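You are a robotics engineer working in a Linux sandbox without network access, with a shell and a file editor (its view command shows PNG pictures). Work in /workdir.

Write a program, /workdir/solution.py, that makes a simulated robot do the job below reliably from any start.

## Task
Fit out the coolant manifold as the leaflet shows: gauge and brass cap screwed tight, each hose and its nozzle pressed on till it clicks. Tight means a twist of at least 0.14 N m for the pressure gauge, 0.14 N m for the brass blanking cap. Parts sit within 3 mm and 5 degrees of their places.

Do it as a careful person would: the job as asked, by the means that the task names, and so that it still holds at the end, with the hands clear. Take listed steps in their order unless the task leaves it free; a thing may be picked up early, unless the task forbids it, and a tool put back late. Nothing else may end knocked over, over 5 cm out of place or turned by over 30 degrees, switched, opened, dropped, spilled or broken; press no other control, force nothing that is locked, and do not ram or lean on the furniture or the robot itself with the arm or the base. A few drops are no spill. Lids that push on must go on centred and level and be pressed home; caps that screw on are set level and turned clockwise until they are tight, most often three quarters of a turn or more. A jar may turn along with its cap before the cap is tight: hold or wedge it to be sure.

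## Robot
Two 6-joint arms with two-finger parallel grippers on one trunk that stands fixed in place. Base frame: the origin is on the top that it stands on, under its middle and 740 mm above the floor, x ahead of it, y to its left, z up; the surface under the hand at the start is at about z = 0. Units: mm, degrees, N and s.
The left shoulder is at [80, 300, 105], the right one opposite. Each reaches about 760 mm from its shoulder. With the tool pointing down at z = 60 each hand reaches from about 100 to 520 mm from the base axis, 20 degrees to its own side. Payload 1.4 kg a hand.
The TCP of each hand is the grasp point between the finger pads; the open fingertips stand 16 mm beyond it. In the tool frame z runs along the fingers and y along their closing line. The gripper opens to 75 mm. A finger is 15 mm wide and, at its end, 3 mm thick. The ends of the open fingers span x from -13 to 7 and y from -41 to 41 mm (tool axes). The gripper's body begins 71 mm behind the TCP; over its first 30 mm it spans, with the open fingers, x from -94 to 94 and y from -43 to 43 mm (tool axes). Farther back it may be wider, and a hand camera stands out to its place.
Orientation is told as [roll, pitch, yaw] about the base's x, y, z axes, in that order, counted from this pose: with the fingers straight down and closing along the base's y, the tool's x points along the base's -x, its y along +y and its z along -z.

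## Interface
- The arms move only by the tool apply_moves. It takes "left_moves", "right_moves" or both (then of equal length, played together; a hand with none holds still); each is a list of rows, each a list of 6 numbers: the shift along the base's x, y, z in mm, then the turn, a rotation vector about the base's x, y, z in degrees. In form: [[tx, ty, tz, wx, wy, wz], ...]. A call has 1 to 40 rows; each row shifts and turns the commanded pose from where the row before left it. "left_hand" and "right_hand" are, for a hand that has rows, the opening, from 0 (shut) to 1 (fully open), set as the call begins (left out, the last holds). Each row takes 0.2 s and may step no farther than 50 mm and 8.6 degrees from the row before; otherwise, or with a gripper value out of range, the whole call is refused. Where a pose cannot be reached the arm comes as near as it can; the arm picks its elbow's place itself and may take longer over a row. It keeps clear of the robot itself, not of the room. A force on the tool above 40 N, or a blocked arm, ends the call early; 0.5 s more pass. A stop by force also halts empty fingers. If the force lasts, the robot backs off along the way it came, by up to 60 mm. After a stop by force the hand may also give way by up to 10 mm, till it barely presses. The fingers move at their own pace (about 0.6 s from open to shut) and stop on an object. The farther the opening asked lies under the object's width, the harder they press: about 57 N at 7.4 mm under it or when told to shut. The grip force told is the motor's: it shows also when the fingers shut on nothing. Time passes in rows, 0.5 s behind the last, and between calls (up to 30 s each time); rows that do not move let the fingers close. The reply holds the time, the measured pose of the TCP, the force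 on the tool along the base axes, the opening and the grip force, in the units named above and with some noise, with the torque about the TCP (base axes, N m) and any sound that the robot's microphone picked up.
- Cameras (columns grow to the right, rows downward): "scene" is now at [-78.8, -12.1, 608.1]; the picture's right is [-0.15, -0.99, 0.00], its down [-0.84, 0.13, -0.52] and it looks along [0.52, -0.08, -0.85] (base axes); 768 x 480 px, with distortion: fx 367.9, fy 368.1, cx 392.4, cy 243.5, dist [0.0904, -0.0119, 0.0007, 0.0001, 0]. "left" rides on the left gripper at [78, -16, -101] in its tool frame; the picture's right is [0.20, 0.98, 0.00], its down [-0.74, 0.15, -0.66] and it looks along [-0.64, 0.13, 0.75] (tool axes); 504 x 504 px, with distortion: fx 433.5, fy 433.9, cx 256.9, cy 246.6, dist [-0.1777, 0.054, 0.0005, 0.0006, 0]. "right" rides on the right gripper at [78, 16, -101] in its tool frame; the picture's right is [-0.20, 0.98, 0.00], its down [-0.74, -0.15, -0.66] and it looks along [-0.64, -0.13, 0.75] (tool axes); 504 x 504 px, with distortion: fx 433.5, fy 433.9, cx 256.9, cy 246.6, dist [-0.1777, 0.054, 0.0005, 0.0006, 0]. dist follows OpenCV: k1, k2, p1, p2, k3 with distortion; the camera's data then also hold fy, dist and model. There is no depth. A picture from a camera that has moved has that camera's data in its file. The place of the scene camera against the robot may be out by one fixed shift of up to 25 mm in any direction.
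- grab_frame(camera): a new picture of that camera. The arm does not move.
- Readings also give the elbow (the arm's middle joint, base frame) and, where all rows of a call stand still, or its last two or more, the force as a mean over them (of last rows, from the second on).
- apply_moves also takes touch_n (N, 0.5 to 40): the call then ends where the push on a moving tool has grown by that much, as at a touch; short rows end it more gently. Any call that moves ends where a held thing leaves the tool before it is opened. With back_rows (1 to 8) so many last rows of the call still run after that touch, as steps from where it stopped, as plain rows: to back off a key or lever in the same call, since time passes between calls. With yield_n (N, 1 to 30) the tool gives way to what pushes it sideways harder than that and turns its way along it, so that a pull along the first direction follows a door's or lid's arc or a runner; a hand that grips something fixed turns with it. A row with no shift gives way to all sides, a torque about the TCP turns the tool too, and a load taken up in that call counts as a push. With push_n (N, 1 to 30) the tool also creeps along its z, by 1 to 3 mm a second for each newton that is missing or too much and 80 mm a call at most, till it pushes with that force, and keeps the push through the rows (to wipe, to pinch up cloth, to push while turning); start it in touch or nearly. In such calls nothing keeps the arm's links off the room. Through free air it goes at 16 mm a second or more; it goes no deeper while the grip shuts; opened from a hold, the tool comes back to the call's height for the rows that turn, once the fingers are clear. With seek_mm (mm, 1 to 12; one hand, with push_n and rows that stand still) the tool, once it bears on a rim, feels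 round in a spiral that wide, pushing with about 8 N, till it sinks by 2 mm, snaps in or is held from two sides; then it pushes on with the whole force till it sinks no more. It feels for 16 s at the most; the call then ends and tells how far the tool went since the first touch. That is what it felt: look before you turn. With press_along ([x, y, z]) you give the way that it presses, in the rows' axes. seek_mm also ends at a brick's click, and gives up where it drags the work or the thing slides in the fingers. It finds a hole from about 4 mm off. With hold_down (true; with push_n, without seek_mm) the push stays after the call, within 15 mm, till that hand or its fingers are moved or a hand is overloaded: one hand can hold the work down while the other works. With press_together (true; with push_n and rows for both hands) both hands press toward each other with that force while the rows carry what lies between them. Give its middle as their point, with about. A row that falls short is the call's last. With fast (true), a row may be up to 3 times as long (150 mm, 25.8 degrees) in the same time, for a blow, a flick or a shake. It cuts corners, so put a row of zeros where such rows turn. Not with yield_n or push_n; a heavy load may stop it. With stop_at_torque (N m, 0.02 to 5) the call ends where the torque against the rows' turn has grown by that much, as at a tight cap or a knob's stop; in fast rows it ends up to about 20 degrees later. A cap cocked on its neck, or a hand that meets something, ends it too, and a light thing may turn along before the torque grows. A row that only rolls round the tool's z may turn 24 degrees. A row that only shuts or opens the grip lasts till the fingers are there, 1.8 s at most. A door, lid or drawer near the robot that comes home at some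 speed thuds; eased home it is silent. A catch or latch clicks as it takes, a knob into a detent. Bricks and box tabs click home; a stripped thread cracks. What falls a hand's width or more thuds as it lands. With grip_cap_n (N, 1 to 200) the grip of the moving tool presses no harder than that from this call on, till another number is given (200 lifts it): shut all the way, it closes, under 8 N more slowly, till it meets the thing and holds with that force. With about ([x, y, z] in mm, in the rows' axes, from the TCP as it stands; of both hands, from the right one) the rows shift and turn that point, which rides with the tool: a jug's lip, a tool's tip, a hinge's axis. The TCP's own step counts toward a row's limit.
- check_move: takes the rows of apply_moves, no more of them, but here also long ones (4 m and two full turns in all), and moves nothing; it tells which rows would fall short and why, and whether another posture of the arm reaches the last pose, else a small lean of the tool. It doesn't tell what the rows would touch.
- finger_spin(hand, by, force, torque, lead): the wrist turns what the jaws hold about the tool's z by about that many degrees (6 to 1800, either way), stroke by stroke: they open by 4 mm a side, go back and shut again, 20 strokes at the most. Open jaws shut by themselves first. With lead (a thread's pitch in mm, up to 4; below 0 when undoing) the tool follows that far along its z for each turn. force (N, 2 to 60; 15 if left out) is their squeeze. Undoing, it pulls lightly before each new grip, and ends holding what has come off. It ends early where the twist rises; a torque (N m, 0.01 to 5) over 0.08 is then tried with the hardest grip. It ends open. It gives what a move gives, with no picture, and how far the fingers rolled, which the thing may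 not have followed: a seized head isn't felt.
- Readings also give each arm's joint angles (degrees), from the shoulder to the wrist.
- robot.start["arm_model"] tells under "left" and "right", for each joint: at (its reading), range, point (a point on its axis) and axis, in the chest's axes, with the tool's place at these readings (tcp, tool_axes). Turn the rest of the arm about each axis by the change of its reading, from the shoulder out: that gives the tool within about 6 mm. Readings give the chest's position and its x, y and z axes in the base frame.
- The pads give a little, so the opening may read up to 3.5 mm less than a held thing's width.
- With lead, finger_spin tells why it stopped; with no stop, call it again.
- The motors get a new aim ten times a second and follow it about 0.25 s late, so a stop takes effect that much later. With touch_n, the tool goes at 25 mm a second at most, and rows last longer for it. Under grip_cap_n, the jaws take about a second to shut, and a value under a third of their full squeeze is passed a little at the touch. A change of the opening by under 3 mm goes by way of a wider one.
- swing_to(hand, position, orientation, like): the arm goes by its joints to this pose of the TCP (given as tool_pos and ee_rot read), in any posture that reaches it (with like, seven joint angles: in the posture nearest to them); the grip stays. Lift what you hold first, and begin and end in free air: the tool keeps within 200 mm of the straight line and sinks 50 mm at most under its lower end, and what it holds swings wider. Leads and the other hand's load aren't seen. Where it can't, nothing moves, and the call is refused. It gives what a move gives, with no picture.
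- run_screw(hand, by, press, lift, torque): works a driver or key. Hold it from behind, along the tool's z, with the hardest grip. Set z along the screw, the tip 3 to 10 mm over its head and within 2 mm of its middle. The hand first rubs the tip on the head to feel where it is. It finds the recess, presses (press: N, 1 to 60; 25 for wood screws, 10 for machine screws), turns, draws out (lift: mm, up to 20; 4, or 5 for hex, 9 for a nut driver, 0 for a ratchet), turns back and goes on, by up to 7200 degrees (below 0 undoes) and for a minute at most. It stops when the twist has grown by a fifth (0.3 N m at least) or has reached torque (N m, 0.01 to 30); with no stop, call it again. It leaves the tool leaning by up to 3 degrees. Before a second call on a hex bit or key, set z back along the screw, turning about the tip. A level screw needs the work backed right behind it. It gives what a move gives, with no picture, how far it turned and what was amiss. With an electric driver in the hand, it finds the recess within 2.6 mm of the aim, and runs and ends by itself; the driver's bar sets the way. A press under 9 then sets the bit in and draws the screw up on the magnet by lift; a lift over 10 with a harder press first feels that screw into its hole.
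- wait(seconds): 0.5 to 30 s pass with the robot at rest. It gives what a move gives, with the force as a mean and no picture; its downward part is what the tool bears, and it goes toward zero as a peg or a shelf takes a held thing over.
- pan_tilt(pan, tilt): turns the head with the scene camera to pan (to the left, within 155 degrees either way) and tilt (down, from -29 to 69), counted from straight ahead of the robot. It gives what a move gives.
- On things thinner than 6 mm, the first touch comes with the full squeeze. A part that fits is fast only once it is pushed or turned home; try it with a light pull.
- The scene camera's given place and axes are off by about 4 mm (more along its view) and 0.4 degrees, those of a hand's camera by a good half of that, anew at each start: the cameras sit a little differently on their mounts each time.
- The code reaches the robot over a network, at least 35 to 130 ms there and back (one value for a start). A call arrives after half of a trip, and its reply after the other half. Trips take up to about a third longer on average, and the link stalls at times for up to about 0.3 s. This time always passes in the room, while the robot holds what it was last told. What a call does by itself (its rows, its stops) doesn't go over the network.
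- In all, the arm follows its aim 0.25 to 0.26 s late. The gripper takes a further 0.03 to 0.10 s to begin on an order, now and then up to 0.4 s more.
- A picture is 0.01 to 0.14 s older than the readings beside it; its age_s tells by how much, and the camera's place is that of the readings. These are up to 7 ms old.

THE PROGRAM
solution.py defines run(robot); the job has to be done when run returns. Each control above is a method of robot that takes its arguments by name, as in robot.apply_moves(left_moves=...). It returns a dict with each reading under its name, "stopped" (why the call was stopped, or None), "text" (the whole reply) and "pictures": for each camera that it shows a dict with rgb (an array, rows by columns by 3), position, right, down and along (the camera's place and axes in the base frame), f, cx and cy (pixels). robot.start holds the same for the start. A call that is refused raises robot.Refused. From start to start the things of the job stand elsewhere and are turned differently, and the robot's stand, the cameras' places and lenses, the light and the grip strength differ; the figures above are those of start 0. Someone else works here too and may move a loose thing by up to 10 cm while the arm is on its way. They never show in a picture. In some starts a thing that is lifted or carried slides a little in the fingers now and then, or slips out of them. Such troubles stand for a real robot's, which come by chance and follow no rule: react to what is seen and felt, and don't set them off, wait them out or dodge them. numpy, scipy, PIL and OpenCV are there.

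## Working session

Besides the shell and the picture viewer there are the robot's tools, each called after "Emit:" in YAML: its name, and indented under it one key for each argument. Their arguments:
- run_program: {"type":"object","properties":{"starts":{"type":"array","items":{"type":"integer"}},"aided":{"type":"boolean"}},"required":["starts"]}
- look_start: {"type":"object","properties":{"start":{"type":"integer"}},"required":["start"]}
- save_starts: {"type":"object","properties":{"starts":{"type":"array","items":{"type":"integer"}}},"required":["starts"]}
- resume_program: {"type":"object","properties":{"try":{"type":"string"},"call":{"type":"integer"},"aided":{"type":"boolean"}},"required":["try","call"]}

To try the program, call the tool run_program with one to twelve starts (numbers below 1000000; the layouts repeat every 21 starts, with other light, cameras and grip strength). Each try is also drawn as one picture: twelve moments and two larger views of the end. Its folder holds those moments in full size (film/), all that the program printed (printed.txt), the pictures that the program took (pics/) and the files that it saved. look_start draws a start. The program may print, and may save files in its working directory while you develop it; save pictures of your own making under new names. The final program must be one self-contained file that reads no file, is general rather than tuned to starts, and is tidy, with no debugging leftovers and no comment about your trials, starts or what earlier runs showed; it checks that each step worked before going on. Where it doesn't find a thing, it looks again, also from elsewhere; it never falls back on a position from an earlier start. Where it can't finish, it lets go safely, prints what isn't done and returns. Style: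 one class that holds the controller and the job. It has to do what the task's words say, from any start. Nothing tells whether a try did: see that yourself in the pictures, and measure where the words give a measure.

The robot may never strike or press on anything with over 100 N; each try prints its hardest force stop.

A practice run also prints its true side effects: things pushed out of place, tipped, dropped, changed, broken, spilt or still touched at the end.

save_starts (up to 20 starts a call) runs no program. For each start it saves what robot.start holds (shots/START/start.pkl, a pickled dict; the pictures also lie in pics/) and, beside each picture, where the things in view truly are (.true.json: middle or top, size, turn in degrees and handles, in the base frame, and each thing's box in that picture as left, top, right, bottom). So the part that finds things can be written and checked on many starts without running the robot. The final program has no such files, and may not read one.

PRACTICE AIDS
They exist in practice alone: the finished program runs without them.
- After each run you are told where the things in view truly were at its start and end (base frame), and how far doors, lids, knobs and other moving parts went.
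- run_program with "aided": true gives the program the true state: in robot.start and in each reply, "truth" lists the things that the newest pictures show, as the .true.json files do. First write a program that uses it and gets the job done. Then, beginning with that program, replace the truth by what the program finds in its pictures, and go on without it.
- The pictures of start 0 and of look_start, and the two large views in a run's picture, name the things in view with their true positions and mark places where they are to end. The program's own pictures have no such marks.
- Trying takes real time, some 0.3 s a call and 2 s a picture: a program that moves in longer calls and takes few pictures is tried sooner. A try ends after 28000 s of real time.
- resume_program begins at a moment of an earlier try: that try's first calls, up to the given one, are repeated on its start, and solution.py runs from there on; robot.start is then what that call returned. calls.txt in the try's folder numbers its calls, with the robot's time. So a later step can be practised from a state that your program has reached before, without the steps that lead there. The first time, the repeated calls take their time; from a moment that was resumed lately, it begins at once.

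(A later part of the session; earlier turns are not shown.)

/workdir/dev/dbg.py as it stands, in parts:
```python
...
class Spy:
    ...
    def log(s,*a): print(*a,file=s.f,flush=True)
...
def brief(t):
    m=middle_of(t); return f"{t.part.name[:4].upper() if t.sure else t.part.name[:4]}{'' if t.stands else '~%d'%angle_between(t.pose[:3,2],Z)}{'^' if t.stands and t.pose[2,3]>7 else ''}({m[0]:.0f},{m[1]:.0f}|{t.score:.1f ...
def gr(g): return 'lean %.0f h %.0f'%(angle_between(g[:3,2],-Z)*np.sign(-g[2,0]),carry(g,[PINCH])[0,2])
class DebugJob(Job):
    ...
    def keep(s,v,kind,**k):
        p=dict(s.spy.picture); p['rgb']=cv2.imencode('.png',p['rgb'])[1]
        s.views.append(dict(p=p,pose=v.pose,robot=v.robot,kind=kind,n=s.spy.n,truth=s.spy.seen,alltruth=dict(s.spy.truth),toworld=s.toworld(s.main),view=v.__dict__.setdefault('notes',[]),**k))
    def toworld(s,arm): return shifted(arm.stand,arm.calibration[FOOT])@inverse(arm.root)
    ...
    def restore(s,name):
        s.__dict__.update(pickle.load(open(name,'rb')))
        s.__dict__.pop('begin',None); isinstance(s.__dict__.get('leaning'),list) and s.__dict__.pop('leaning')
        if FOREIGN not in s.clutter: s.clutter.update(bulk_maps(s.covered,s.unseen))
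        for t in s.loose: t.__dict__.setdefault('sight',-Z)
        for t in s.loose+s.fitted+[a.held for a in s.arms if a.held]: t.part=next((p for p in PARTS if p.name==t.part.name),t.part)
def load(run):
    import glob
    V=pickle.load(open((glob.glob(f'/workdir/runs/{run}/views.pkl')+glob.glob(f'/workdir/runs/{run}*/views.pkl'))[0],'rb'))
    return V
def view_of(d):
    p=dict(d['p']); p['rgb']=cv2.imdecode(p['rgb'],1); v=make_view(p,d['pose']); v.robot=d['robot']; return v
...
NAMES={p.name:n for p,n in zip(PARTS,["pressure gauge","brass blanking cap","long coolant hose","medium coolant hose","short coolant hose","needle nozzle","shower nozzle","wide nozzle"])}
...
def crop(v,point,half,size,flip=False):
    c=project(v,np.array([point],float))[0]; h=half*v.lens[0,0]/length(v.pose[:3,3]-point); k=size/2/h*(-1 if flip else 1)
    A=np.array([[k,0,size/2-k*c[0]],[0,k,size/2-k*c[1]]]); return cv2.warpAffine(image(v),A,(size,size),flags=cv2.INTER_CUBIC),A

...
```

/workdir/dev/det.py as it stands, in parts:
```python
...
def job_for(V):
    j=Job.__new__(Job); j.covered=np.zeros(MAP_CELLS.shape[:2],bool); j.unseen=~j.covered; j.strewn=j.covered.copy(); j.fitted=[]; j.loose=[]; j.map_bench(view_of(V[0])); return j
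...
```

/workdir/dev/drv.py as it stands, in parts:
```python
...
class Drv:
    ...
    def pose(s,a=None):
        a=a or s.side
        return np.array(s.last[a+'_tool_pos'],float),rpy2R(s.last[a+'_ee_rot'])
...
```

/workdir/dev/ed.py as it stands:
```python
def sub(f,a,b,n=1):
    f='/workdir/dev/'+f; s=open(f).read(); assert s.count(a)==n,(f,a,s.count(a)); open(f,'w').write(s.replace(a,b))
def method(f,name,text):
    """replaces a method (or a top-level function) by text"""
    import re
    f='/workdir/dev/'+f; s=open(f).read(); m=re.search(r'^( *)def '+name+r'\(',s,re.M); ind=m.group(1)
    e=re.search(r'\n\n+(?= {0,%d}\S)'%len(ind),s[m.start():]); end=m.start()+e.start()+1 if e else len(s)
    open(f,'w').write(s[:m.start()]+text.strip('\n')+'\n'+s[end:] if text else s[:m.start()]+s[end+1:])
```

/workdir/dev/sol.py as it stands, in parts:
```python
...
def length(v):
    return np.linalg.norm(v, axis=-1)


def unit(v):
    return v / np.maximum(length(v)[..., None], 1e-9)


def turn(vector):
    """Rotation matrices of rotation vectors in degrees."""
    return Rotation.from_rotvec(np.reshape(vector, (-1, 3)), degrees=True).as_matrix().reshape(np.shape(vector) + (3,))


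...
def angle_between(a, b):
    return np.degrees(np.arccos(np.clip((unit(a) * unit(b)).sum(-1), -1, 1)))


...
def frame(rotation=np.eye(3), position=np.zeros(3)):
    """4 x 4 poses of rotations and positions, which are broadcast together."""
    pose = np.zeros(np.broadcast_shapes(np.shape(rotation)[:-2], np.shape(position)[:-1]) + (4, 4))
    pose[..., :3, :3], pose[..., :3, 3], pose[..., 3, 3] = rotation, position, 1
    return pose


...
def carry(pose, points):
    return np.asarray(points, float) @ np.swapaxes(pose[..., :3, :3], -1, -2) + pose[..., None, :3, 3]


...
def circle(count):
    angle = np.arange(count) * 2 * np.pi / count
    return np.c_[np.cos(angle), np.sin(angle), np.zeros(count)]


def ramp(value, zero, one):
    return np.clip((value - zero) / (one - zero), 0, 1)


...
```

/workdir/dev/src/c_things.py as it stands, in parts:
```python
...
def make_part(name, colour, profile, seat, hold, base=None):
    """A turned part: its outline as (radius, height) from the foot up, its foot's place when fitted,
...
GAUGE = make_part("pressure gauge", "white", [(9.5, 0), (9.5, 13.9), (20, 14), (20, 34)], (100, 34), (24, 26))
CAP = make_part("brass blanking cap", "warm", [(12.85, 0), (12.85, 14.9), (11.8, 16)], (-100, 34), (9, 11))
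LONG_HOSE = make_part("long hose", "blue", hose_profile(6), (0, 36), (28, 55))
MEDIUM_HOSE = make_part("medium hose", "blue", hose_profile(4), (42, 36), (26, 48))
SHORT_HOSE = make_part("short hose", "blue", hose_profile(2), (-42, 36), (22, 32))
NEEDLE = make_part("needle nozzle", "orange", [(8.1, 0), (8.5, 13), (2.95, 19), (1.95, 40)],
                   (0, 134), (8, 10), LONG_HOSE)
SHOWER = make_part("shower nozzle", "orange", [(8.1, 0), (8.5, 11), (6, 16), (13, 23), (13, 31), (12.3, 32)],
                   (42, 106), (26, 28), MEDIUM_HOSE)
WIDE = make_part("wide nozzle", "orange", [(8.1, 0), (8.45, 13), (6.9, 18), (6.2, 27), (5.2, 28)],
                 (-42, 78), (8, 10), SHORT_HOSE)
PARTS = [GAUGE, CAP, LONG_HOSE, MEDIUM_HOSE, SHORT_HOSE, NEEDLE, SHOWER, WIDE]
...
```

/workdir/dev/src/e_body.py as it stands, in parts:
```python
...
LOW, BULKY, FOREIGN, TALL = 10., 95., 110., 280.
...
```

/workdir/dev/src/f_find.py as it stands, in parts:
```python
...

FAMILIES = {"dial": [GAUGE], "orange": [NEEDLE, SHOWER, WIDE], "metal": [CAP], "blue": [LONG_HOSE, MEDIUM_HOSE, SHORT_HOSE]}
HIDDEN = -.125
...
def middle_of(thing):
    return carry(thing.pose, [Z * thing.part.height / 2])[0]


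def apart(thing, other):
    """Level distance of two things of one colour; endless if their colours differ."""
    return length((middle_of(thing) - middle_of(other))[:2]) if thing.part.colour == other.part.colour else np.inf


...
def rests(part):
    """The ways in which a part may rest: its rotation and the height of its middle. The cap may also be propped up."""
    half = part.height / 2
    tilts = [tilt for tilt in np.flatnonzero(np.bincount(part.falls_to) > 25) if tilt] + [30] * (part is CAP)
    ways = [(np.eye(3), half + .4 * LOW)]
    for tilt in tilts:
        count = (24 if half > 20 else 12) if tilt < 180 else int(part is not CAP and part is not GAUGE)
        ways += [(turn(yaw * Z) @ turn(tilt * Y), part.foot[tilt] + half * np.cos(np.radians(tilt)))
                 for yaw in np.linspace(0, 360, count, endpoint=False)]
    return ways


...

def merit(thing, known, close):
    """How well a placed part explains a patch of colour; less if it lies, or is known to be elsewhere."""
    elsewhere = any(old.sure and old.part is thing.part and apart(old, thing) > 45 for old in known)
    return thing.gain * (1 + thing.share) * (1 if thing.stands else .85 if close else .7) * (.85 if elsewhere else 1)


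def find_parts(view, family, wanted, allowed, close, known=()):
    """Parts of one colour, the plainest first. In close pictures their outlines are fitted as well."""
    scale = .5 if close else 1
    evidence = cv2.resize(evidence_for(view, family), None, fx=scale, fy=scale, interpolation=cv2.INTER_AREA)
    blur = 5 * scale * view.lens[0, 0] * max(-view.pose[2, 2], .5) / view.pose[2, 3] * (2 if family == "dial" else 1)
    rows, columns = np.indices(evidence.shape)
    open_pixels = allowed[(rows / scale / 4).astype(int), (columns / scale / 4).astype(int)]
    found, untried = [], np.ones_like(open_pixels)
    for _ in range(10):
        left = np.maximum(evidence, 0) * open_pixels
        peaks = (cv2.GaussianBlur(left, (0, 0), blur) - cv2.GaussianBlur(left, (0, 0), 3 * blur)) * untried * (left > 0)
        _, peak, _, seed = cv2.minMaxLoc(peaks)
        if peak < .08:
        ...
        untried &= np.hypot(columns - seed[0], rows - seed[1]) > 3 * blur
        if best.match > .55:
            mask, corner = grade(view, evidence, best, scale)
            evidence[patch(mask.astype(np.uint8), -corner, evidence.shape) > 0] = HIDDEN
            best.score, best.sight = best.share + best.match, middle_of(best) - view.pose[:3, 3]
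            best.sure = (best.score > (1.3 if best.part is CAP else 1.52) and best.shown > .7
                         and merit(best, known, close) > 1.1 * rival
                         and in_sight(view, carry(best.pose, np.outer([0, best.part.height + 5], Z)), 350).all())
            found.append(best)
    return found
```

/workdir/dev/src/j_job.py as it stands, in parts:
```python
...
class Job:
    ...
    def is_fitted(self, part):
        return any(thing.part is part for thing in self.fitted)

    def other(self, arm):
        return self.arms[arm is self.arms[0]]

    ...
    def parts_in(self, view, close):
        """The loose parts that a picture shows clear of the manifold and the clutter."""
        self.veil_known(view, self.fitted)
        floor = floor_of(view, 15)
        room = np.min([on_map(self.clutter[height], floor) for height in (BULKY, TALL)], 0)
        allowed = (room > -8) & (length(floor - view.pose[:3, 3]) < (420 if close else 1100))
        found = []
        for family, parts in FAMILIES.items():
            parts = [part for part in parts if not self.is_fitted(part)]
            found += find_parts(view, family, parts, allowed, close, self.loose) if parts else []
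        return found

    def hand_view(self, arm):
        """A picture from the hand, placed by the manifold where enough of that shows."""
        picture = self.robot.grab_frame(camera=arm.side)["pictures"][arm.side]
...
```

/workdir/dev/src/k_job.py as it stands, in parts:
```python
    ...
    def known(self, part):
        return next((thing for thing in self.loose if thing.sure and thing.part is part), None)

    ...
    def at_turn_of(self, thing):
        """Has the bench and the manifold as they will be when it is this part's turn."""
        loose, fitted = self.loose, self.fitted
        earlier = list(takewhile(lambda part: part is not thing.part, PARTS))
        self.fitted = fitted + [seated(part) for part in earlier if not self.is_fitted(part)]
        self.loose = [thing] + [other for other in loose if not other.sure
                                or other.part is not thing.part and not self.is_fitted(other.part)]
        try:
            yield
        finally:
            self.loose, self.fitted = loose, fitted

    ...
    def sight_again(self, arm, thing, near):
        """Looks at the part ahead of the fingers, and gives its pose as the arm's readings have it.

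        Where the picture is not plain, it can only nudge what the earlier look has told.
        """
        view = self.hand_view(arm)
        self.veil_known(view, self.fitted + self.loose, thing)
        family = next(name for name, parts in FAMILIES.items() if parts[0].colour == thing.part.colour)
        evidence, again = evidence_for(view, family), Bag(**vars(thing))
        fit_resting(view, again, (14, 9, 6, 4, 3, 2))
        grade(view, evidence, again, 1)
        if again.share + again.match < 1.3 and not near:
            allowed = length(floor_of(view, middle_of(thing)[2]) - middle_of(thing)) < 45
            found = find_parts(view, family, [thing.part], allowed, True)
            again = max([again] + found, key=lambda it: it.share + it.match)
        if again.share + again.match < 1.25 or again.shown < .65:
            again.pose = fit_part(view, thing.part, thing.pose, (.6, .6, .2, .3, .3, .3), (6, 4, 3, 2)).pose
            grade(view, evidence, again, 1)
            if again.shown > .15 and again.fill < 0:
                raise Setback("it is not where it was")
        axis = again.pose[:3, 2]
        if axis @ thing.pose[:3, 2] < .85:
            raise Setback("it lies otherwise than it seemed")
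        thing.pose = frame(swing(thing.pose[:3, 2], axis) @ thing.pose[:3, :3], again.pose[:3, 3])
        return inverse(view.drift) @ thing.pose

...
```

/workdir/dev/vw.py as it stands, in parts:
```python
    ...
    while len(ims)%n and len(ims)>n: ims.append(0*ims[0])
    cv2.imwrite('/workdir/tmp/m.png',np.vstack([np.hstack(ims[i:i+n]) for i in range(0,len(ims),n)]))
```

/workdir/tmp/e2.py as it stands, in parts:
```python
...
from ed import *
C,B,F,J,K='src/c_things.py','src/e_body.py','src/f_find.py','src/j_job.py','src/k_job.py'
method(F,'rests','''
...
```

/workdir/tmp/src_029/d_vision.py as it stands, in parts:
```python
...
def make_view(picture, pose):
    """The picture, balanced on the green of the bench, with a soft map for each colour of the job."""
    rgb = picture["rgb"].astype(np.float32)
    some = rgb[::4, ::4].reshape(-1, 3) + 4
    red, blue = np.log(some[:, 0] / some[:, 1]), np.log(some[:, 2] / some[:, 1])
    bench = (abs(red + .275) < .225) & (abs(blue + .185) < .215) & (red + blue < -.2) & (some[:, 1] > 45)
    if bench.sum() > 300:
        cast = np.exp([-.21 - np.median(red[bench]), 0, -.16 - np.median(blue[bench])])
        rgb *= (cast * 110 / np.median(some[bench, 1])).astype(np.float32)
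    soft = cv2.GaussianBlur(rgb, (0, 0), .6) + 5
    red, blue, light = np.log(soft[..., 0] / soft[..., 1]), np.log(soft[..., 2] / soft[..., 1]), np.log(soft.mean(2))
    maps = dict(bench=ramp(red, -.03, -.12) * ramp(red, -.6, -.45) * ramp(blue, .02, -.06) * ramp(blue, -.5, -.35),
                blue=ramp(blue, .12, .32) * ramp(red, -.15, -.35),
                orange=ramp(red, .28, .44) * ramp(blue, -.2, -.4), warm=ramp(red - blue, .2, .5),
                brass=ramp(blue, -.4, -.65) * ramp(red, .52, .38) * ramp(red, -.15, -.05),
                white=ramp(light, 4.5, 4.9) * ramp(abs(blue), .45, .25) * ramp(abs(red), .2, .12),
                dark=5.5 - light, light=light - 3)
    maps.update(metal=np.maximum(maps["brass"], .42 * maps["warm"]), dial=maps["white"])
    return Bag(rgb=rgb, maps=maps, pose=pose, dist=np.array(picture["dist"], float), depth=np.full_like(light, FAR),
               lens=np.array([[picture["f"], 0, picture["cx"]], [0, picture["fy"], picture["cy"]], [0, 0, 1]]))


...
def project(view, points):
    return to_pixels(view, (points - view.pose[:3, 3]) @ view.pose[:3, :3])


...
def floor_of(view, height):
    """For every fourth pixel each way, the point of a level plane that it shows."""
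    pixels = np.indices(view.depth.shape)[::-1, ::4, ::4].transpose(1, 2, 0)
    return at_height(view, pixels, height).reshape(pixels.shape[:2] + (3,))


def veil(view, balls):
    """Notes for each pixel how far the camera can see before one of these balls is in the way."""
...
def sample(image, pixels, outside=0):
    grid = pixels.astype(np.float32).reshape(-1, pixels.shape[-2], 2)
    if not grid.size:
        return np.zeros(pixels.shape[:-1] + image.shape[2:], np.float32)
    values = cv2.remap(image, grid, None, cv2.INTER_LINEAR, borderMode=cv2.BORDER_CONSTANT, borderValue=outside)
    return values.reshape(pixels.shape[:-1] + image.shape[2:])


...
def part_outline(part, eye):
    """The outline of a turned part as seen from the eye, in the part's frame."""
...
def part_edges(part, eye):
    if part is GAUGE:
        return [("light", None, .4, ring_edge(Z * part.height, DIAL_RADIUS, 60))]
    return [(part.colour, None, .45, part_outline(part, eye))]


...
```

Emit:
run_program:
  starts: [0,1,9,16,11,3]
  aided: true

```text
start 0: the program ran to its end; ended at 139 s after 104 calls; force stops 0; side effects: none; picture: runs/030_start0/film.png
truly, at the start (base frame, mm): pressure gauge middle [188.0, -225.0, 17.0], turned 12.0 degrees; brass blanking cap middle [420.0, -483.0, 8.0], turned -177.0 degrees; long coolant hose middle [432.0, 16.0, 63.0], turned -67.0 degrees; medium coolant hose middle [383.0, -5.0, 49.0], turned -67.0 degrees; short coolant hose middle [399.0, -161.0, 25.0], turned 22.0 degrees; needle nozzle middle [420.0, -353.0, 20.0], turned 165.0 degrees; shower nozzle middle [306.0, -199.0, 16.0], turned 20.0 degrees; wide nozzle middle [198.0, -289.0, 14.0], turned 86.0 degrees; yellow collet middle [419.0, 182.0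, 23.0], turned -90.0 degrees; blue collet middle [363.0, 182.0, 23.0], turned -90.0 degrees; blue collet middle [307.0, 182.0, 23.0], turned -90.0 degrees; knurled collet nut middle [255.0, 289.0, 11.0], turned -90.0 degrees; nozzle peg board middle [340.0, -425.0, 9.0], turned -90.0 degrees; ball stylus middle [419.0, 128.0, 47.0], turned -90.0 degrees; spot drill middle [363.0, 128.0, 43.0], turned -90.0 degrees; collet block middle [335.0, 155.0, 9.0], turned -90.0 degrees
truly, at the end (base frame, mm): pressure gauge middle [210.0, -143.0, 17.0], turned 12.0 degrees; brass blanking cap middle [320.0, -531.0, 8.0], turned -158.0 degrees; long coolant hose middle [432.0, 16.0, 63.0], turned -67.0 degrees; medium coolant hose middle [383.0, -5.0, 49.0], turned -67.0 degrees; short coolant hose middle [399.0, -161.0, 25.0], turned 22.0 degrees; needle nozzle middle [420.0, -353.0, 20.0], turned 165.0 degrees; shower nozzle middle [306.0, -199.0, 16.0], turned 20.0 degrees; wide nozzle middle [198.0, -289.0, 14.0], turned 86.0 degrees; nozzle peg board middle [340.0, -425.0, 9.0], turned -90.0 degrees; blue collet middle [307.0, 182.0, 23.0], turned -90.0 degrees; blue collet middle [363.0, 182.0, 23.0], turned -90.0 degrees; spot drill middle [363.0, 128.0, 43.0], turned -90.0 degrees; edge finder middle [251.0, 128.0, 45.0], turned -90.0 degrees; knurled collet nut middle [255.0, 289.0, 11.0], turned -90.0 degrees; engraving point middle [307.0, 128.0, 42.0], turned -90.0 degrees; yellow collet middle [251.0, 182.0, 23.0], turned -90.0 degrees
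/workdir/runs/030_start0

start 1: the program ran to its end; ended at 215 s after 127 calls; force stops 0; side effects: none; picture: runs/030_start1/film.png
truly, at the start (base frame, mm): pressure gauge middle [187.0, -47.0, 17.0], turned -102.0 degrees; brass blanking cap middle [419.0, -242.0, 8.0], turned -146.0 degrees; long coolant hose middle [424.0, -58.0, 63.0], turned -103.0 degrees; medium coolant hose middle [371.0, -46.0, 49.0], turned -103.0 degrees; short coolant hose middle [132.0, -12.0, 25.0], turned -122.0 degrees; needle nozzle middle [427.0, -303.0, 20.0], turned 18.0 degrees; wide nozzle middle [298.0, -221.0, 14.0], turned 149.0 degrees; yellow collet middle [419.0, 182.0, 23.0], turned -90.0 degrees; blue collet middle [363.0, 182.0, 23.0], turned -90.0 degrees; blue collet middle [307.0, 182.0, 23.0], turned -90.0 degrees; knurled collet nut middle [255.0, 289.0, 11.0], turned -90.0 degrees; nozzle peg board middle [340.0, -425.0, 9.0], turned -90.0 degrees; ball stylus middle [419.0, 128.0, 47.0], turned -90.0 degrees; knurled collet nut middle [255.0, 363.0, 11.0], turned -90.0 degrees; spot drill middle [363.0, 128.0, 43.0], turned -90.0 degrees; collet block middle [335.0, 155.0, 9.0], turned -90.0 degrees
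truly, at the end (base frame, mm): pressure gauge middle [212.0, -68.0, 20.0], turned -179.0 degrees; brass blanking cap middle [136.0, -122.0, 13.0], turned -162.0 degrees; long coolant hose middle [424.0, -58.0, 63.0], turned -103.0 degrees; medium coolant hose middle [371.0, -46.0, 49.0], turned -103.0 degrees; short coolant hose middle [132.0, -12.0, 25.0], turned -122.0 degrees; hose peg board middle [345.0, -40.0, 9.0], turned -103.0 degrees; edge finder middle [251.0, 128.0, 45.0], turned -90.0 degrees; engraving point middle [307.0, 128.0, 42.0], turned -90.0 degrees; yellow collet middle [251.0, 182.0, 23.0], turned -90.0 degrees; spot drill middle [363.0, 128.0, 43.0], turned -90.0 degrees; collet block middle [335.0, 155.0, 9.0], turned -90.0 degrees; blue collet middle [307.0, 182.0, 23.0], turned -90.0 degrees; ball stylus middle [419.0, 128.0, 47.0], turned -90.0 degrees; blue collet middle [363.0, 182.0, 23.0], turned -90.0 degrees; yellow collet middle [419.0, 182.0, 23.0], turned -90.0 degrees; nozzle peg board middle [340.0, -425.0, 9.0], turned -90.0 degrees
/workdir/runs/030_start1

start 9: the program ran to its end; ended at 129 s after 85 calls; force stops 0; side effects: none; picture: runs/030_start9/film.png
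truly, at the start (base frame, mm): pressure gauge middle [231.0, -99.0, 17.0], turned -81.0 degrees; brass blanking cap middle [166.0, -169.0, 8.0], turned 58.0 degrees; long coolant hose middle [493.0, 56.0, 63.0], turned -105.0 degrees; medium coolant hose middle [441.0, 70.0, 49.0], turned -105.0 degrees; short coolant hose middle [106.0, -85.0, 25.0], turned -33.0 degrees; needle nozzle middle [254.0, -308.0, 20.0], turned 128.0 degrees; shower nozzle middle [433.0, -176.0, 16.0], turned 88.0 degrees; wide nozzle middle [273.0, -258.0, 14.0], turned 42.0 degrees; yellow collet middle [419.0, 232.0, 23.0], turned -90.0 degrees; blue collet middle [363.0, 232.0, 23.0], turned -90.0 degrees; blue collet middle [307.0, 232.0, 23.0], turned -90.0 degrees; ball stylus middle [419.0, 178.0, 47.0], turned -90.0 degrees; spot drill middle [363.0, 178.0, 43.0], turned -90.0 degrees; collet block middle [335.0, 205.0, 9.0], turned -90.0 degrees; nozzle peg board middle [340.0, -375.0, 9.0], turned -90.0 degrees; engraving point middle [307.0, 178.0, 42.0], turned -90.0 degrees
truly, at the end (base frame, mm): pressure gauge middle [201.0, -16.0, 17.0], turned -21.0 degrees; brass blanking cap middle [187.0, -172.0, 8.0], turned -162.0 degrees; long coolant hose middle [493.0, 56.0, 63.0], turned -105.0 degrees; medium coolant hose middle [441.0, 70.0, 49.0], turned -105.0 degrees; short coolant hose middle [106.0, -85.0, 25.0], turned -33.0 degrees; needle nozzle middle [254.0, -308.0, 20.0], turned 128.0 degrees; shower nozzle middle [433.0, -176.0, 16.0], turned 88.0 degrees; nozzle peg board middle [340.0, -375.0, 9.0], turned -90.0 degrees; hose peg board middle [414.0, 77.0, 9.0], turned -105.0 degrees; edge finder middle [251.0, 178.0, 45.0], turned -90.0 degrees; engraving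 point middle [307.0, 178.0, 42.0], turned -90.0 degrees; spot drill middle [363.0, 178.0, 43.0], turned -90.0 degrees; coolant manifold leaflet middle [619.0, -214.0, 133.0], turned -89.0 degrees; collet block middle [335.0, 205.0, 9.0], turned -90.0 degrees; blue collet middle [307.0, 232.0, 23.0], turned -90.0 degrees; blue collet middle [363.0, 232.0, 23.0], turned -90.0 degrees
/workdir/runs/030_start9

start 16: the program ran to its end; ended at 174 s after 102 calls; force stops 0; side effects: none; picture: runs/030_start16/film.png
truly, at the start (base frame, mm): pressure gauge middle [244.0, -305.0, 17.0], turned -77.0 degrees; brass blanking cap middle [176.0, -198.0, 8.0], turned -137.0 degrees; long coolant hose middle [289.0, -11.0, 63.0], turned -73.0 degrees; medium coolant hose middle [238.0, -27.0, 49.0], turned -73.0 degrees; short coolant hose middle [417.0, 14.0, 25.0], turned -98.0 degrees; needle nozzle middle [251.0, -198.0, 20.0], turned -84.0 degrees; shower nozzle middle [275.0, -518.0, 16.0], turned 24.0 degrees; yellow collet middle [419.0, 182.0, 23.0], turned -90.0 degrees; blue collet middle [363.0, 182.0, 23.0], turned -90.0 degrees; blue collet middle [307.0, 182.0, 23.0], turned -90.0 degrees; knurled collet nut middle [255.0, 289.0, 11.0], turned -90.0 degrees; nozzle peg board middle [340.0, -425.0, 9.0], turned -90.0 degrees; ball stylus middle [419.0, 128.0, 47.0], turned -90.0 degrees; knurled collet nut middle [255.0, 363.0, 11.0], turned -90.0 degrees; spot drill middle [363.0, 128.0, 43.0], turned -90.0 degrees; collet block middle [335.0, 155.0, 9.0], turned -90.0 degrees
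truly, at the end (base frame, mm): pressure gauge middle [86.0, -565.0, 18.0], turned 19.0 degrees; brass blanking cap middle [175.0, -497.0, 8.0], turned 34.0 degrees; long coolant hose middle [289.0, -11.0, 63.0], turned -73.0 degrees; medium coolant hose middle [238.0, -27.0, 49.0], turned -73.0 degrees; short coolant hose middle [417.0, 14.0, 25.0], turned -98.0 degrees; needle nozzle middle [251.0, -198.0, 20.0], turned -84.0 degrees; shower nozzle middle [275.0, -518.0, 16.0], turned 24.0 degrees; wide nozzle middle [354.0, -468.0, 14.0], turned 88.0 degrees; nozzle peg board middle [340.0, -425.0, 9.0], turned -90.0 degrees; blue collet middle [363.0, 182.0, 23.0], turned -90.0 degrees; blue collet middle [307.0, 182.0, 23.0], turned -90.0 degrees; hose peg board middle [212.0, -35.0, 9.0], turned -73.0 degrees; spot drill middle [363.0, 128.0, 43.0], turned -90.0 degrees; knurled collet nut middle [255.0, 289.0, 11.0], turned -90.0 degrees; edge finder middle [251.0, 128.0, 45.0], turned -90.0 degrees; engraving point middle [307.0, 128.0, 42.0], turned -90.0 degrees
/workdir/runs/030_start16

start 11: the program ran to its end; ended at 171 s after 110 calls; force stops 0; side effects: none; picture: runs/030_start11/film.png
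truly, at the start (base frame, mm): pressure gauge middle [214.0, 326.0, 17.0], turned -147.0 degrees; brass blanking cap middle [205.0, 155.0, 8.0], turned -7.0 degrees; long coolant hose middle [525.0, 251.0, 63.0], turned -149.0 degrees; medium coolant hose middle [497.0, 297.0, 49.0], turned -149.0 degrees; short coolant hose middle [407.0, 164.0, 25.0], turned -82.0 degrees; needle nozzle middle [344.0, 142.0, 20.0], turned -92.0 degrees; shower nozzle middle [345.0, 64.0, 16.0], turned 120.0 degrees; wide nozzle middle [135.0, -72.0, 14.0], turned 79.0 degrees; hose peg board middle [482.0, 320.0, 9.0], turned -149.0 degrees; engraving point middle [520.0, 439.0, 42.0], turned -135.0 degrees; spot drill middle [559.0, 400.0, 43.0], turned -135.0 degrees; edge finder middle [480.0, 479.0, 45.0], turned -135.0 degrees; ball stylus middle [599.0, 360.0, 47.0], turned -135.0 degrees; collet block middle [559.0, 438.0, 9.0], turned -135.0 degrees; blue collet middle [558.0, 477.0, 23.0], turned -135.0 degrees; yellow collet middle [518.0, 517.0, 23.0], turned -135.0 degrees
truly, at the end (base frame, mm): pressure gauge middle [174.0, 473.0, 18.0], turned -113.0 degrees; brass blanking cap middle [273.0, 335.0, 8.0], turned 74.0 degrees; long coolant hose middle [525.0, 251.0, 63.0], turned -149.0 degrees; medium coolant hose middle [497.0, 297.0, 49.0], turned -149.0 degrees; short coolant hose middle [407.0, 164.0, 25.0], turned -82.0 degrees; needle nozzle middle [344.0, 142.0, 20.0], turned -92.0 degrees; shower nozzle middle [345.0, 64.0, 16.0], turned 120.0 degrees; wide nozzle middle [135.0, -72.0, 14.0], turned 79.0 degrees; hose peg board middle [482.0, 320.0, 9.0], turned -149.0 degrees; edge finder middle [480.0, 479.0, 45.0], turned -135.0 degrees; engraving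 point middle [520.0, 439.0, 42.0], turned -135.0 degrees; nozzle peg board middle [152.0, 25.0, 9.0], turned -135.0 degrees; spot drill middle [559.0, 400.0, 43.0], turned -135.0 degrees; collet block middle [559.0, 438.0, 9.0], turned -135.0 degrees; yellow collet middle [518.0, 517.0, 23.0], turned -135.0 degrees; ball stylus middle [599.0, 360.0, 47.0], turned -135.0 degrees
/workdir/runs/030_start11

start 3: the program ran to its end; ended at 124 s after 85 calls; force stops 0; side effects: none; picture: runs/030_start3/film.png
truly, at the start (base frame, mm): pressure gauge middle [239.0, -349.0, 17.0], turned -4.0 degrees; brass blanking cap middle [235.0, -186.0, 8.0], turned -88.0 degrees; long coolant hose middle [421.0, -51.0, 63.0], turned -101.0 degrees; medium coolant hose middle [368.0, -41.0, 49.0], turned -101.0 degrees; short coolant hose middle [178.0, -135.0, 25.0], turned -49.0 degrees; needle nozzle middle [272.0, -267.0, 20.0], turned 138.0 degrees; shower nozzle middle [443.0, -166.0, 16.0], turned -111.0 degrees; wide nozzle middle [455.0, -257.0, 14.0], turned 166.0 degrees; yellow collet middle [419.0, 182.0, 23.0], turned -90.0 degrees; blue collet middle [363.0, 182.0, 23.0], turned -90.0 degrees; blue collet middle [307.0, 182.0, 23.0], turned -90.0 degrees; knurled collet nut middle [255.0, 289.0, 11.0], turned -90.0 degrees; nozzle peg board middle [340.0, -425.0, 9.0], turned -90.0 degrees; ball stylus middle [419.0, 128.0, 47.0], turned -90.0 degrees; spot drill middle [363.0, 128.0, 43.0], turned -90.0 degrees; collet block middle [335.0, 155.0, 9.0], turned -90.0 degrees
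truly, at the end (base frame, mm): long coolant hose middle [421.0, -51.0, 63.0], turned -102.0 degrees; short coolant hose middle [178.0, -135.0, 25.0], turned -49.0 degrees; needle nozzle middle [272.0, -267.0, 20.0], turned 138.0 degrees; wide nozzle middle [455.0, -257.0, 14.0], turned 166.0 degrees; hose peg board middle [342.0, -34.0, 9.0], turned -102.0 degrees; edge finder middle [251.0, 128.0, 45.0], turned -90.0 degrees; engraving point middle [307.0, 128.0, 42.0], turned -90.0 degrees; spot drill middle [363.0, 128.0, 43.0], turned -90.0 degrees; yellow collet middle [251.0, 182.0, 23.0], turned -90.0 degrees; collet block middle [335.0, 155.0, 9.0], turned -90.0 degrees; blue collet middle [307.0, 182.0, 23.0], turned -90.0 degrees; ball stylus middle [419.0, 128.0, 47.0], turned -90.0 degrees; blue collet middle [363.0, 182.0, 23.0], turned -90.0 degrees; yellow collet middle [419.0, 182.0, 23.0], turned -90.0 degrees; knurled collet nut middle [255.0, 289.0, 11.0], turned -90.0 degrees; nozzle peg board middle [340.0, -425.0, 9.0], turned -90.0 degrees
/workdir/runs/030_start3
```

```bash
cd /workdir/dev; for d in ../runs/030_*; do echo $d; grep -h "TIP\|TRUE\|SETB\|Error" $d/log.txt | sed "s/'size'.*'yaw'//; s/{'name': //" | cut -c1-130; done; cat > t33.py <<'E'
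from dbg import *
import glob
rows=[]
for r in sys.argv[2:]:
    V=load(r); ims=[]
    for k,d in enumerate(V):
        if d.get('tag') and sys.argv[1] in d['tag']:
            t=d['alltruth'][NAMES[d['tag']]]; v=view_of(d); im,_=crop(v,carry(d['toworld'],[t['centre']])[0],40,200,True); cv2.putText(im,f"{r[9:]}/{k} {t['tilt']}",(2,14),0,.5,(0,255,255),1); ims.append(im)
    ims=ims[:5]; rows.append(np.hstack(ims+[np.zeros((200,200,3),np.uint8)]*(5-len(ims))))
cv2.imwrite('/workdir/tmp/m.png',np.vstack(rows))
E
python3 t33.py gauge 030_start{0,1,9,16,11,3}; cp ../tmp/m.png ../tmp/m1.png;  python3 t33.py cap 030_start{0,1,9,16,11,3}; python3 -c "
import cv2,numpy as np
cv2.imwrite('/workdir/tmp/m.png',np.hstack([cv2.imread('/workdir/tmp/m1.png'),cv2.imread('/workdir/tmp/m.png')]))"
```

```text
../runs/030_start0
SETBACK no free way
SETBACK Setback('no free way')
SETBACK no free way
SETBACK Setback('no free way')
../runs/030_start1
TIP pressure gauge 95 from 47.20191238415319 at [-128.5  112.8    0. ]
TRUE 'pressure gauge', 'centre': [212.0, -68.0, 20.0], : -179.0, 'tilt': 90, 'foot_top_z': [-8.0, 48.0]} [-116.   148.7   18.6]
TIP brass blanking cap 95 from 45.14293599544726 at [-208.8  105.1    0. ]
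TRUE 'brass blanking cap', 'centre': [136.0, -122.0, 13.0], : -162.0, 'tilt': 90, 'foot_top_z': [-5.0, 31.0]} [-191.1   94.3   11.
../runs/030_start11
TIP pressure gauge 60 from 4.699074442554319 at [-288.4  124.     0. ]
TRUE 'pressure gauge', 'centre': [174.0, 473.0, 18.0], : -113.0, 'tilt': 54, 'foot_top_z': [-15.0, 51.0]} [-298.9  124.7   17. ]
SETBACK no free way
SETBACK Setback('no free way')
../runs/030_start16
TIP pressure gauge 95 from 48.7422241554738 at [-238.5 -326.9    0. ]
TRUE 'pressure gauge', 'centre': [86.0, -565.0, 18.0], : 19.0, 'tilt': 54, 'foot_top_z': [-12.0, 49.0]} [-246.5 -345.    16.6]
TIP brass blanking cap 95 from 65.23282933305616 at [-168.3 -290.2    0. ]
TRUE 'brass blanking cap', 'centre': [175.0, -497.0, 8.0], : 34.0, 'tilt': 180, 'foot_top_z': [0.0, 16.0]} [-157.4 -276.9    6.8]
../runs/030_start3
SETBACK no free way
SETBACK Setback('no free way')
SETBACK no free way
SETBACK Setback('no free way')
../runs/030_start9
SETBACK no free way
SETBACK Setback('no free way')
SETBACK no free way
SETBACK Setback('no free way')
```

View /workdir/tmp/m.png

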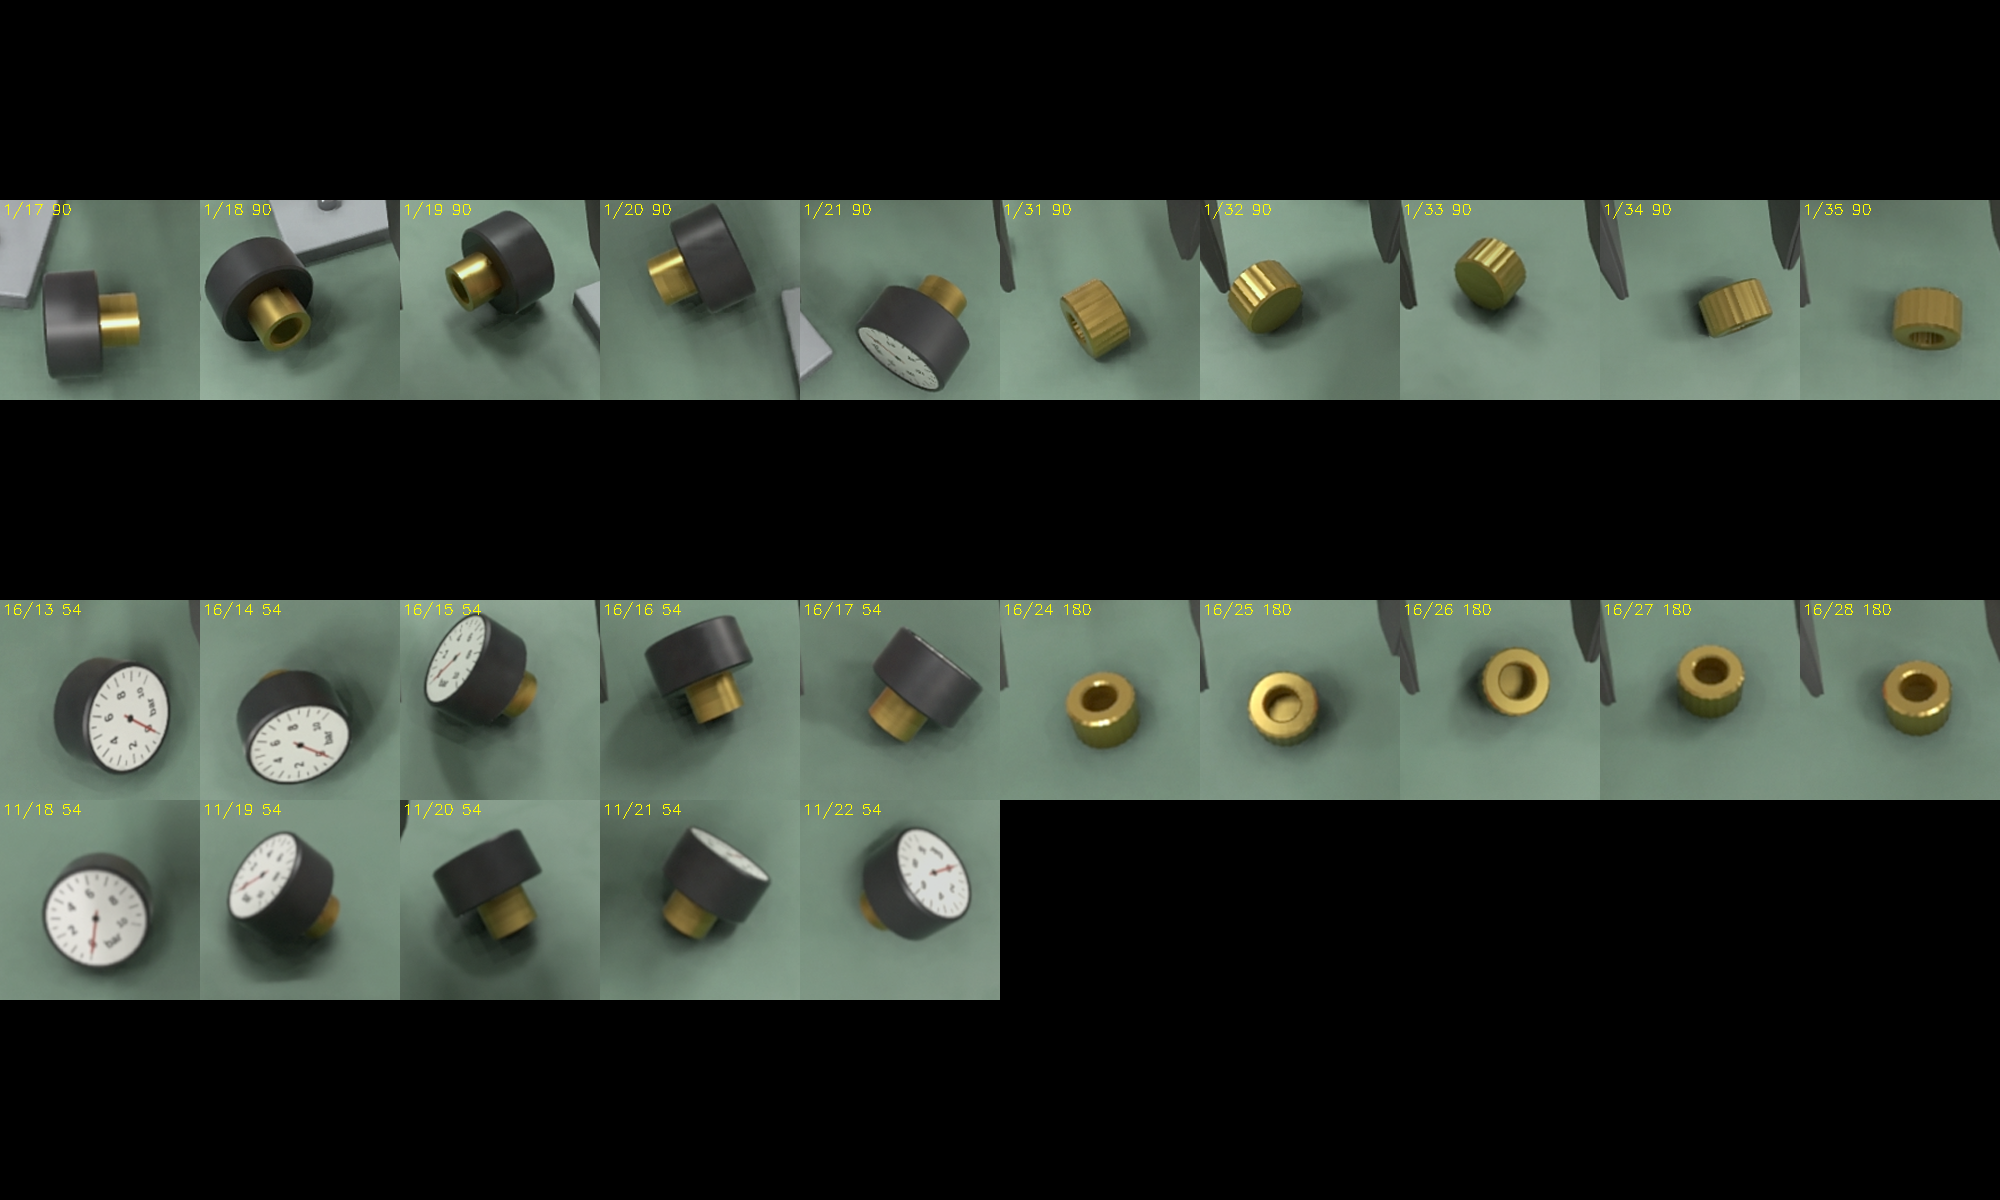

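```bash
cd /workdir/dev; cat > /workdir/tmp/e3.py <<'E'
import sys; sys.path.insert(0,'/workdir/dev')
from ed import *
C,D,B,F,J,K='src/c_things.py','src/d_vision.py','src/e_body.py','src/f_find.py','src/j_job.py','src/k_job.py'
sub(C,'''CAP = make_part(''','''FALLEN_GAUGE = Bag(**vars(GAUGE))  # known by its whole outline, as its dial may not show
CAP = make_part(''')
sub(D,'''    maps.update(metal=np.maximum(maps["brass"], .42 * maps["warm"]), dial=maps["white"])''','''    maps.update(metal=np.maximum(maps["brass"], .42 * maps["warm"]), dial=maps["white"],
                case=np.maximum(maps["warm"], ramp(red, -.14, -.06)) * (1 - maps["orange"]))''')
sub(D,'''    return [(part.colour, None, .45, part_outline(part, eye))]''','''    return [("case" if part is FALLEN_GAUGE else part.colour, None, .45, part_outline(part, eye))]''')
sub(F,'''FAMILIES = {"dial": [GAUGE], "orange": [NEEDLE, SHOWER, WIDE], "metal": [CAP], "blue": [LONG_HOSE, MEDIUM_HOSE, SHORT_HOSE]}''','''FAMILIES = {"dial": [GAUGE], "case": [FALLEN_GAUGE], "metal": [CAP],
            "orange": [NEEDLE, SHOWER, WIDE], "blue": [LONG_HOSE, MEDIUM_HOSE, SHORT_HOSE]}''')
sub(F,'''    ways = [(np.eye(3), half + .4 * LOW)]
''','''    ways = [(np.eye(3), half + .4 * LOW)] * (part is not FALLEN_GAUGE)
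''')
sub(F,'''(2 if family == "dial" else 1)''','''(2 if wanted[0].colour == "white" else 1)''')
sub(F,'''def merit(''','''def bore_depth(view, thing):
    """How much darker the middle of the cap's nearer end is than its rim, and how squarely the top faces the eye."""
    facing = unit(view.pose[:3, 3] - middle_of(thing)) @ thing.pose[:3, 2]
    rings = np.array([5, 9.3])[:, None, None] * circle(24) + Z * CAP.height * (facing > 0)
    inner, outer = sample(view.maps["light"], project(view, carry(thing.pose, rings)))
    return np.median(outer - inner), facing


def merit(''')
E
python3 /workdir/tmp/e3.py; sh build.sh; cat > t34.py <<'E'
from dbg import *
import glob,re
from multiprocessing import Pool
def one(r):
    V=load(r); out=[]; log=open(f'/workdir/runs/{r}/log.txt').read()
    looks=[int(m) for m in re.findall(r'view (\d+) \w+ [^\n]*\n   found[^\n]*(?:BRAS|bras)',log)][:14]
    for k in looks:
        d=V[k]; t=d['alltruth'].get(NAMES[CAP.name])
        if not t: continue
        c=carry(d['toworld'],[t['centre']])[0]; v=view_of(d); veil(v,v.robot)
        for th in find_parts(v,'metal',[CAP],length(floor_of(v,10)-c)<30,True):
            if length(middle_of(th)-c)<15:
                facing=unit(v.pose[:3,3]-middle_of(th))@th.pose[:3,2]
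                rings=np.array([3,5,9.3])[:,None,None]*circle(24)+Z*16*(facing>0); a,b,o=sample(v.maps['light'],project(v,carry(th.pose,rings)))
                out.append((r[2:],k,t['tilt'],round(angle_between(th.pose[:3,2],Z)),th.sure,round(th.score,2),round(facing,2),round(np.median(o-b),2),round(np.median(abs(o-b)),2),round(np.percentile(o-b,75),2)))
    return out
if __name__=='__main__':
    cv2.setNumThreads(1)
    O=sum(Pool(2).map(one,[os.path.basename(x) for x in glob.glob('/workdir/runs/02[89]_*')+glob.glob('/workdir/runs/030_*')]),[])
    P=[o for o in O if o[2]<40 and o[5]>1.25]; print(len(P),np.percentile([o[7:] for o in P],[0,50,90,100],axis=0).round(2).tolist())
    for o in O:
        if o[2]>40 or o[5]>1.25 and o[7]>.06: print(*[float(x) if isinstance(x,np.floating) else x for x in o])
E
python3 t34.py | sed 's/\(\.[0-9][0-9]\)[0-9]*/\1/g'
```

```text
45 [[-0.17, 0.0, -0.02], [0.0, 0.01, 0.01], [0.01, 0.03, 0.03], [0.03, 0.19, 0.06]]
0_start16 24 180 0 True 1.8 0.76 1.12 1.12 1.15
0_start16 25 180 0 True 1.63 0.95 0.81 0.81 1.67
0_start16 26 180 18 True 1.9 1.0 0.62 0.62 1.63
0_start16 27 180 0 True 1.8 0.79 1.30 1.30 1.34
0_start16 28 180 0 True 1.73 0.82 1.03 1.03 1.07
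0_start1 31 90 91 True 1.74 -0.2 0.14 0.14 0.5
0_start1 32 90 94 True 1.78 0.42 -0.00 0.02 0.02
0_start1 33 90 94 True 1.72 0.5 -0.01 0.05 0.02
0_start1 35 90 91 True 1.87 0.37 0.28 0.28 0.43
```

```bash
cd /workdir/dev; cat > /workdir/tmp/e4.py <<'E'
import sys; sys.path.insert(0,'/workdir/dev')
from ed import *
C,D,B,F,J,K='src/c_things.py','src/d_vision.py','src/e_body.py','src/f_find.py','src/j_job.py','src/k_job.py'
method(F,'bore_depth','''
def orient_cap(view, thing):
    """The cap's outline is the same either way up, so it is turned over if its dark bore is at the wrong end."""
    facing = -unit(thing.sight) @ thing.pose[:3, 2]
    rings = np.array([5, 9.3])[:, None, None] * circle(24) + Z * CAP.height * (facing > 0)
    inner, outer = sample(view.maps["light"], project(view, carry(thing.pose, rings)))
    if (np.median(outer - inner) > .12) == (facing > 0):
        thing.pose = thing.pose @ frame(turn(180 * X), Z * CAP.height)
    thing.sure = thing.sure and abs(facing) > .3
''')
sub(F,'''            found.append(best)
    return found''','''            if close and best.part is CAP:
                orient_cap(view, best)
            found.append(best)
    return [thing for thing in found if thing.stands or thing.part is not GAUGE]''')
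sub(J,'''        return any(thing.part is part for thing in self.fitted)''','''        return any(thing.part.name == part.name for thing in self.fitted)''')
sub(J,'''        found = []
        for family, parts in FAMILIES.items():
            parts = [part for part in parts if not self.is_fitted(part)]
            found += find_parts(view, family, parts, allowed, close, self.loose) if parts else []
        return found''','''        found = []
        for family, parts in FAMILIES.items():
            upright = any(thing.sure and thing.part is GAUGE for thing in self.loose + found)
            parts = [part for part in parts if not self.is_fitted(part) and not (upright and part is FALLEN_GAUGE)]
            if parts:
                new = find_parts(view, family, parts, allowed, close, self.loose)
                found += [thing for thing in new if all(apart(thing, other) > 30 for other in found)]
        return found''')
sub(K,'''if thing.sure and thing.part is part), None)''','''if thing.sure and thing.part.name == part.name), None)''')
sub(K,'''takewhile(lambda part: part is not thing.part, PARTS)''','''takewhile(lambda part: part.name != thing.part.name, PARTS)''')
sub(K,'''or other.part is not thing.part and not''','''or other.part.name != thing.part.name and not''')
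sub(K,'''if parts[0].colour == thing.part.colour)
        evidence''','''if any(part is thing.part for part in parts))
        evidence''')
sub('dbg.py','''t.part=next((p for p in PARTS if p.name==t.part.name),t.part)''','''t.part=FALLEN_GAUGE if t.part.name==GAUGE.name and t.pose[2,2]<.9 and any(t is x for x in s.loose) else next(p for p in PARTS if p.name==t.part.name)''')
sub('dbg.py','''{'' if t.stands else''','''{'' if t.stands and t.pose[2,2]>0 else''')
sub('dbg.py','''{'^' if t.stands and t.pose[2,3]>7 else''','''{'^' if t.stands and m[2]-t.part.height/2>7 else''')
E
python3 /workdir/tmp/e4.py; sh build.sh; cat > t35.py <<'E'
from det import *
for r in sys.argv[1:]:
    V=load(r); j=job_for(V); j.fitted=[]
    for k,d in enumerate(V):
        if d.get('tag')==GAUGE.name or k+1<len(V) and V[k+1].get('tag')==GAUGE.name or k==1+6 or k==9:
            t=d['alltruth'][GAUGE.name]; c=carry(d['toworld'],[t['centre']])[0]; t0=time.time()
            F=j.parts_in(view_of(d),d['kind']!='scene')
            print(r[4:],k,d['kind'][0],t['tilt'],c[:2].round(),' '.join(brief(x)+('F' if x.part is FALLEN_GAUGE else '') for x in F if x.part.colour in('white','warm')),'%.1fs'%(time.time()-t0))
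E
python3 t35.py 030_start1 030_start16 030_start11
```

```text
start1 7 s 0 [-141.  170.] pres(-154,173|0.8) pres~52(-91,506|0.6)F bras(77,-20|0.8) bras(97,411|0.6) 1.7s
start1 9 r 0 [-141.  170.]  3.0s
start1 16 s 90 [-116.  149.] pres~180(-122,151|0.7)F pres~52(-90,506|0.6)F pres~52(67,-16|0.6)F bras(77,-20|0.8) bras(97,411|0.6) 1.6s
start1 17 r 90 [-116.  148.] pres~90(-127,152|1.4)F bras~91(-124,142|1.0) 2.7s
start1 18 r 90 [-116.  148.] pres~86(-127,155|1.1)F bras~89(-126,152|1.3) 3.0s
start1 19 r 90 [-116.  148.] pres~88(-129,154|1.4)F pres~179(-99,352|1.4)F bras~40(-135,151|1.5) 2.2s
start1 20 r 90 [-116.  148.] PRES~91(-129,152|1.6)F pres~54(-209,339|1.2)F pres~85(-254,65|1.3)F bras~81(-133,141|1.1) bras~115(-83,279|1.3) 1.9s
start1 21 r 90 [-116.  148.] PRES~93(-128,152|1.5)F 1.8s
start16 7 s 0 [-90. -84.] pres(-99,-84|0.9) pres~52(-93,653|0.7)F pres~52(-90,735|0.7)F bras(-165,23|0.8) 1.6s
start16 9 r 0 [-90. -84.] PRES(-95,-84|1.8) 1.5s
start16 12 s 54 [-246. -345.] pres~52(-91,656|0.6)F pres~89(-86,732|0.6)F pres~52(-4,749|0.6)F pres~89(-170,21|0.6)F bras(-165,23|0.8) 1.6s
start16 13 r 54 [-246. -345.] PRES~55(-251,-345|1.6)F pres~108(-140,-211|1.1)F pres~108(-180,-260|1.5)F pres~96(-45,-512|1.2)F pres~105(-112,-459|1.6)F pres~106(-196,-277|0.9)F pres~105(-142,-433|1.7)F 0.9s
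start16 14 r 54 [-246. -345.] pres~179(-258,-345|1.1)F pres~84(-208,-169|1.2)F pres~115(-267,-165|1.7)F pres~84(-223,-229|1.3)F pres~87(-98,-212|1.7)F pres~84(-232,-259|0.8)F 1.1s
start16 15 r 54 [-246. -345.] pres~95(-256,-344|1.2)F pres~105(-375,-404|1.2)F pres~106(-323,-382|1.4)F 1.2s
start16 16 r 54 [-246. -345.] pres~55(-258,-348|1.4)F pres~109(-282,-469|1.3)F bras~91(-249,-339|1.0) 1.0s
start16 17 r 54 [-246. -345.] pres~56(-252,-347|1.4)F pres~115(-353,-564|1.3)F pres~115(-322,-496|1.7)F bras~75(-247,-338|0.7) 0.8s
start11 7 l 0 [-167.   48.] pres~86(-87,-60|1.3)F bras(-54,-75|1.5) bras~145(-23,18|1.1) bras~145(-23,-11|1.1) bras~146(-22,44|1.1) bras~146(-22,-40|1.1) 2.4s
start11 9 l 0 [-167.   49.] pres~104(-87,-76|1.4)F bras~78(-53,-71|1.5) 1.6s
start11 17 s 54 [-299.  125.] pres~89(-58,-78|0.6)F pres~180(-305,136|0.7)F bras(-56,-76|0.8) 2.0s
start11 18 l 54 [-299.  125.] pres~179(-298,126|1.3)F pres~111(-206,19|1.4)F pres~101(-235,48|0.7)F pres~101(-132,271|1.4)F 1.0s
start11 19 l 54 [-299.  125.] pres~55(-302,127|1.5)F pres~106(-413,88|1.1)F pres~88(-416,47|1.6)F 1.3s
start11 20 l 54 [-299.  125.] pres~50(-303,125|1.1)F pres~87(-282,-3|1.9)F bras~93(-289,122|0.9) 1.0s
start11 21 l 54 [-299.  125.] pres~54(-304,124|1.4)F 1.2s
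start11 22 l 54 [-299.  125.] pres~54(-302,123|1.5)F 1.1s
```

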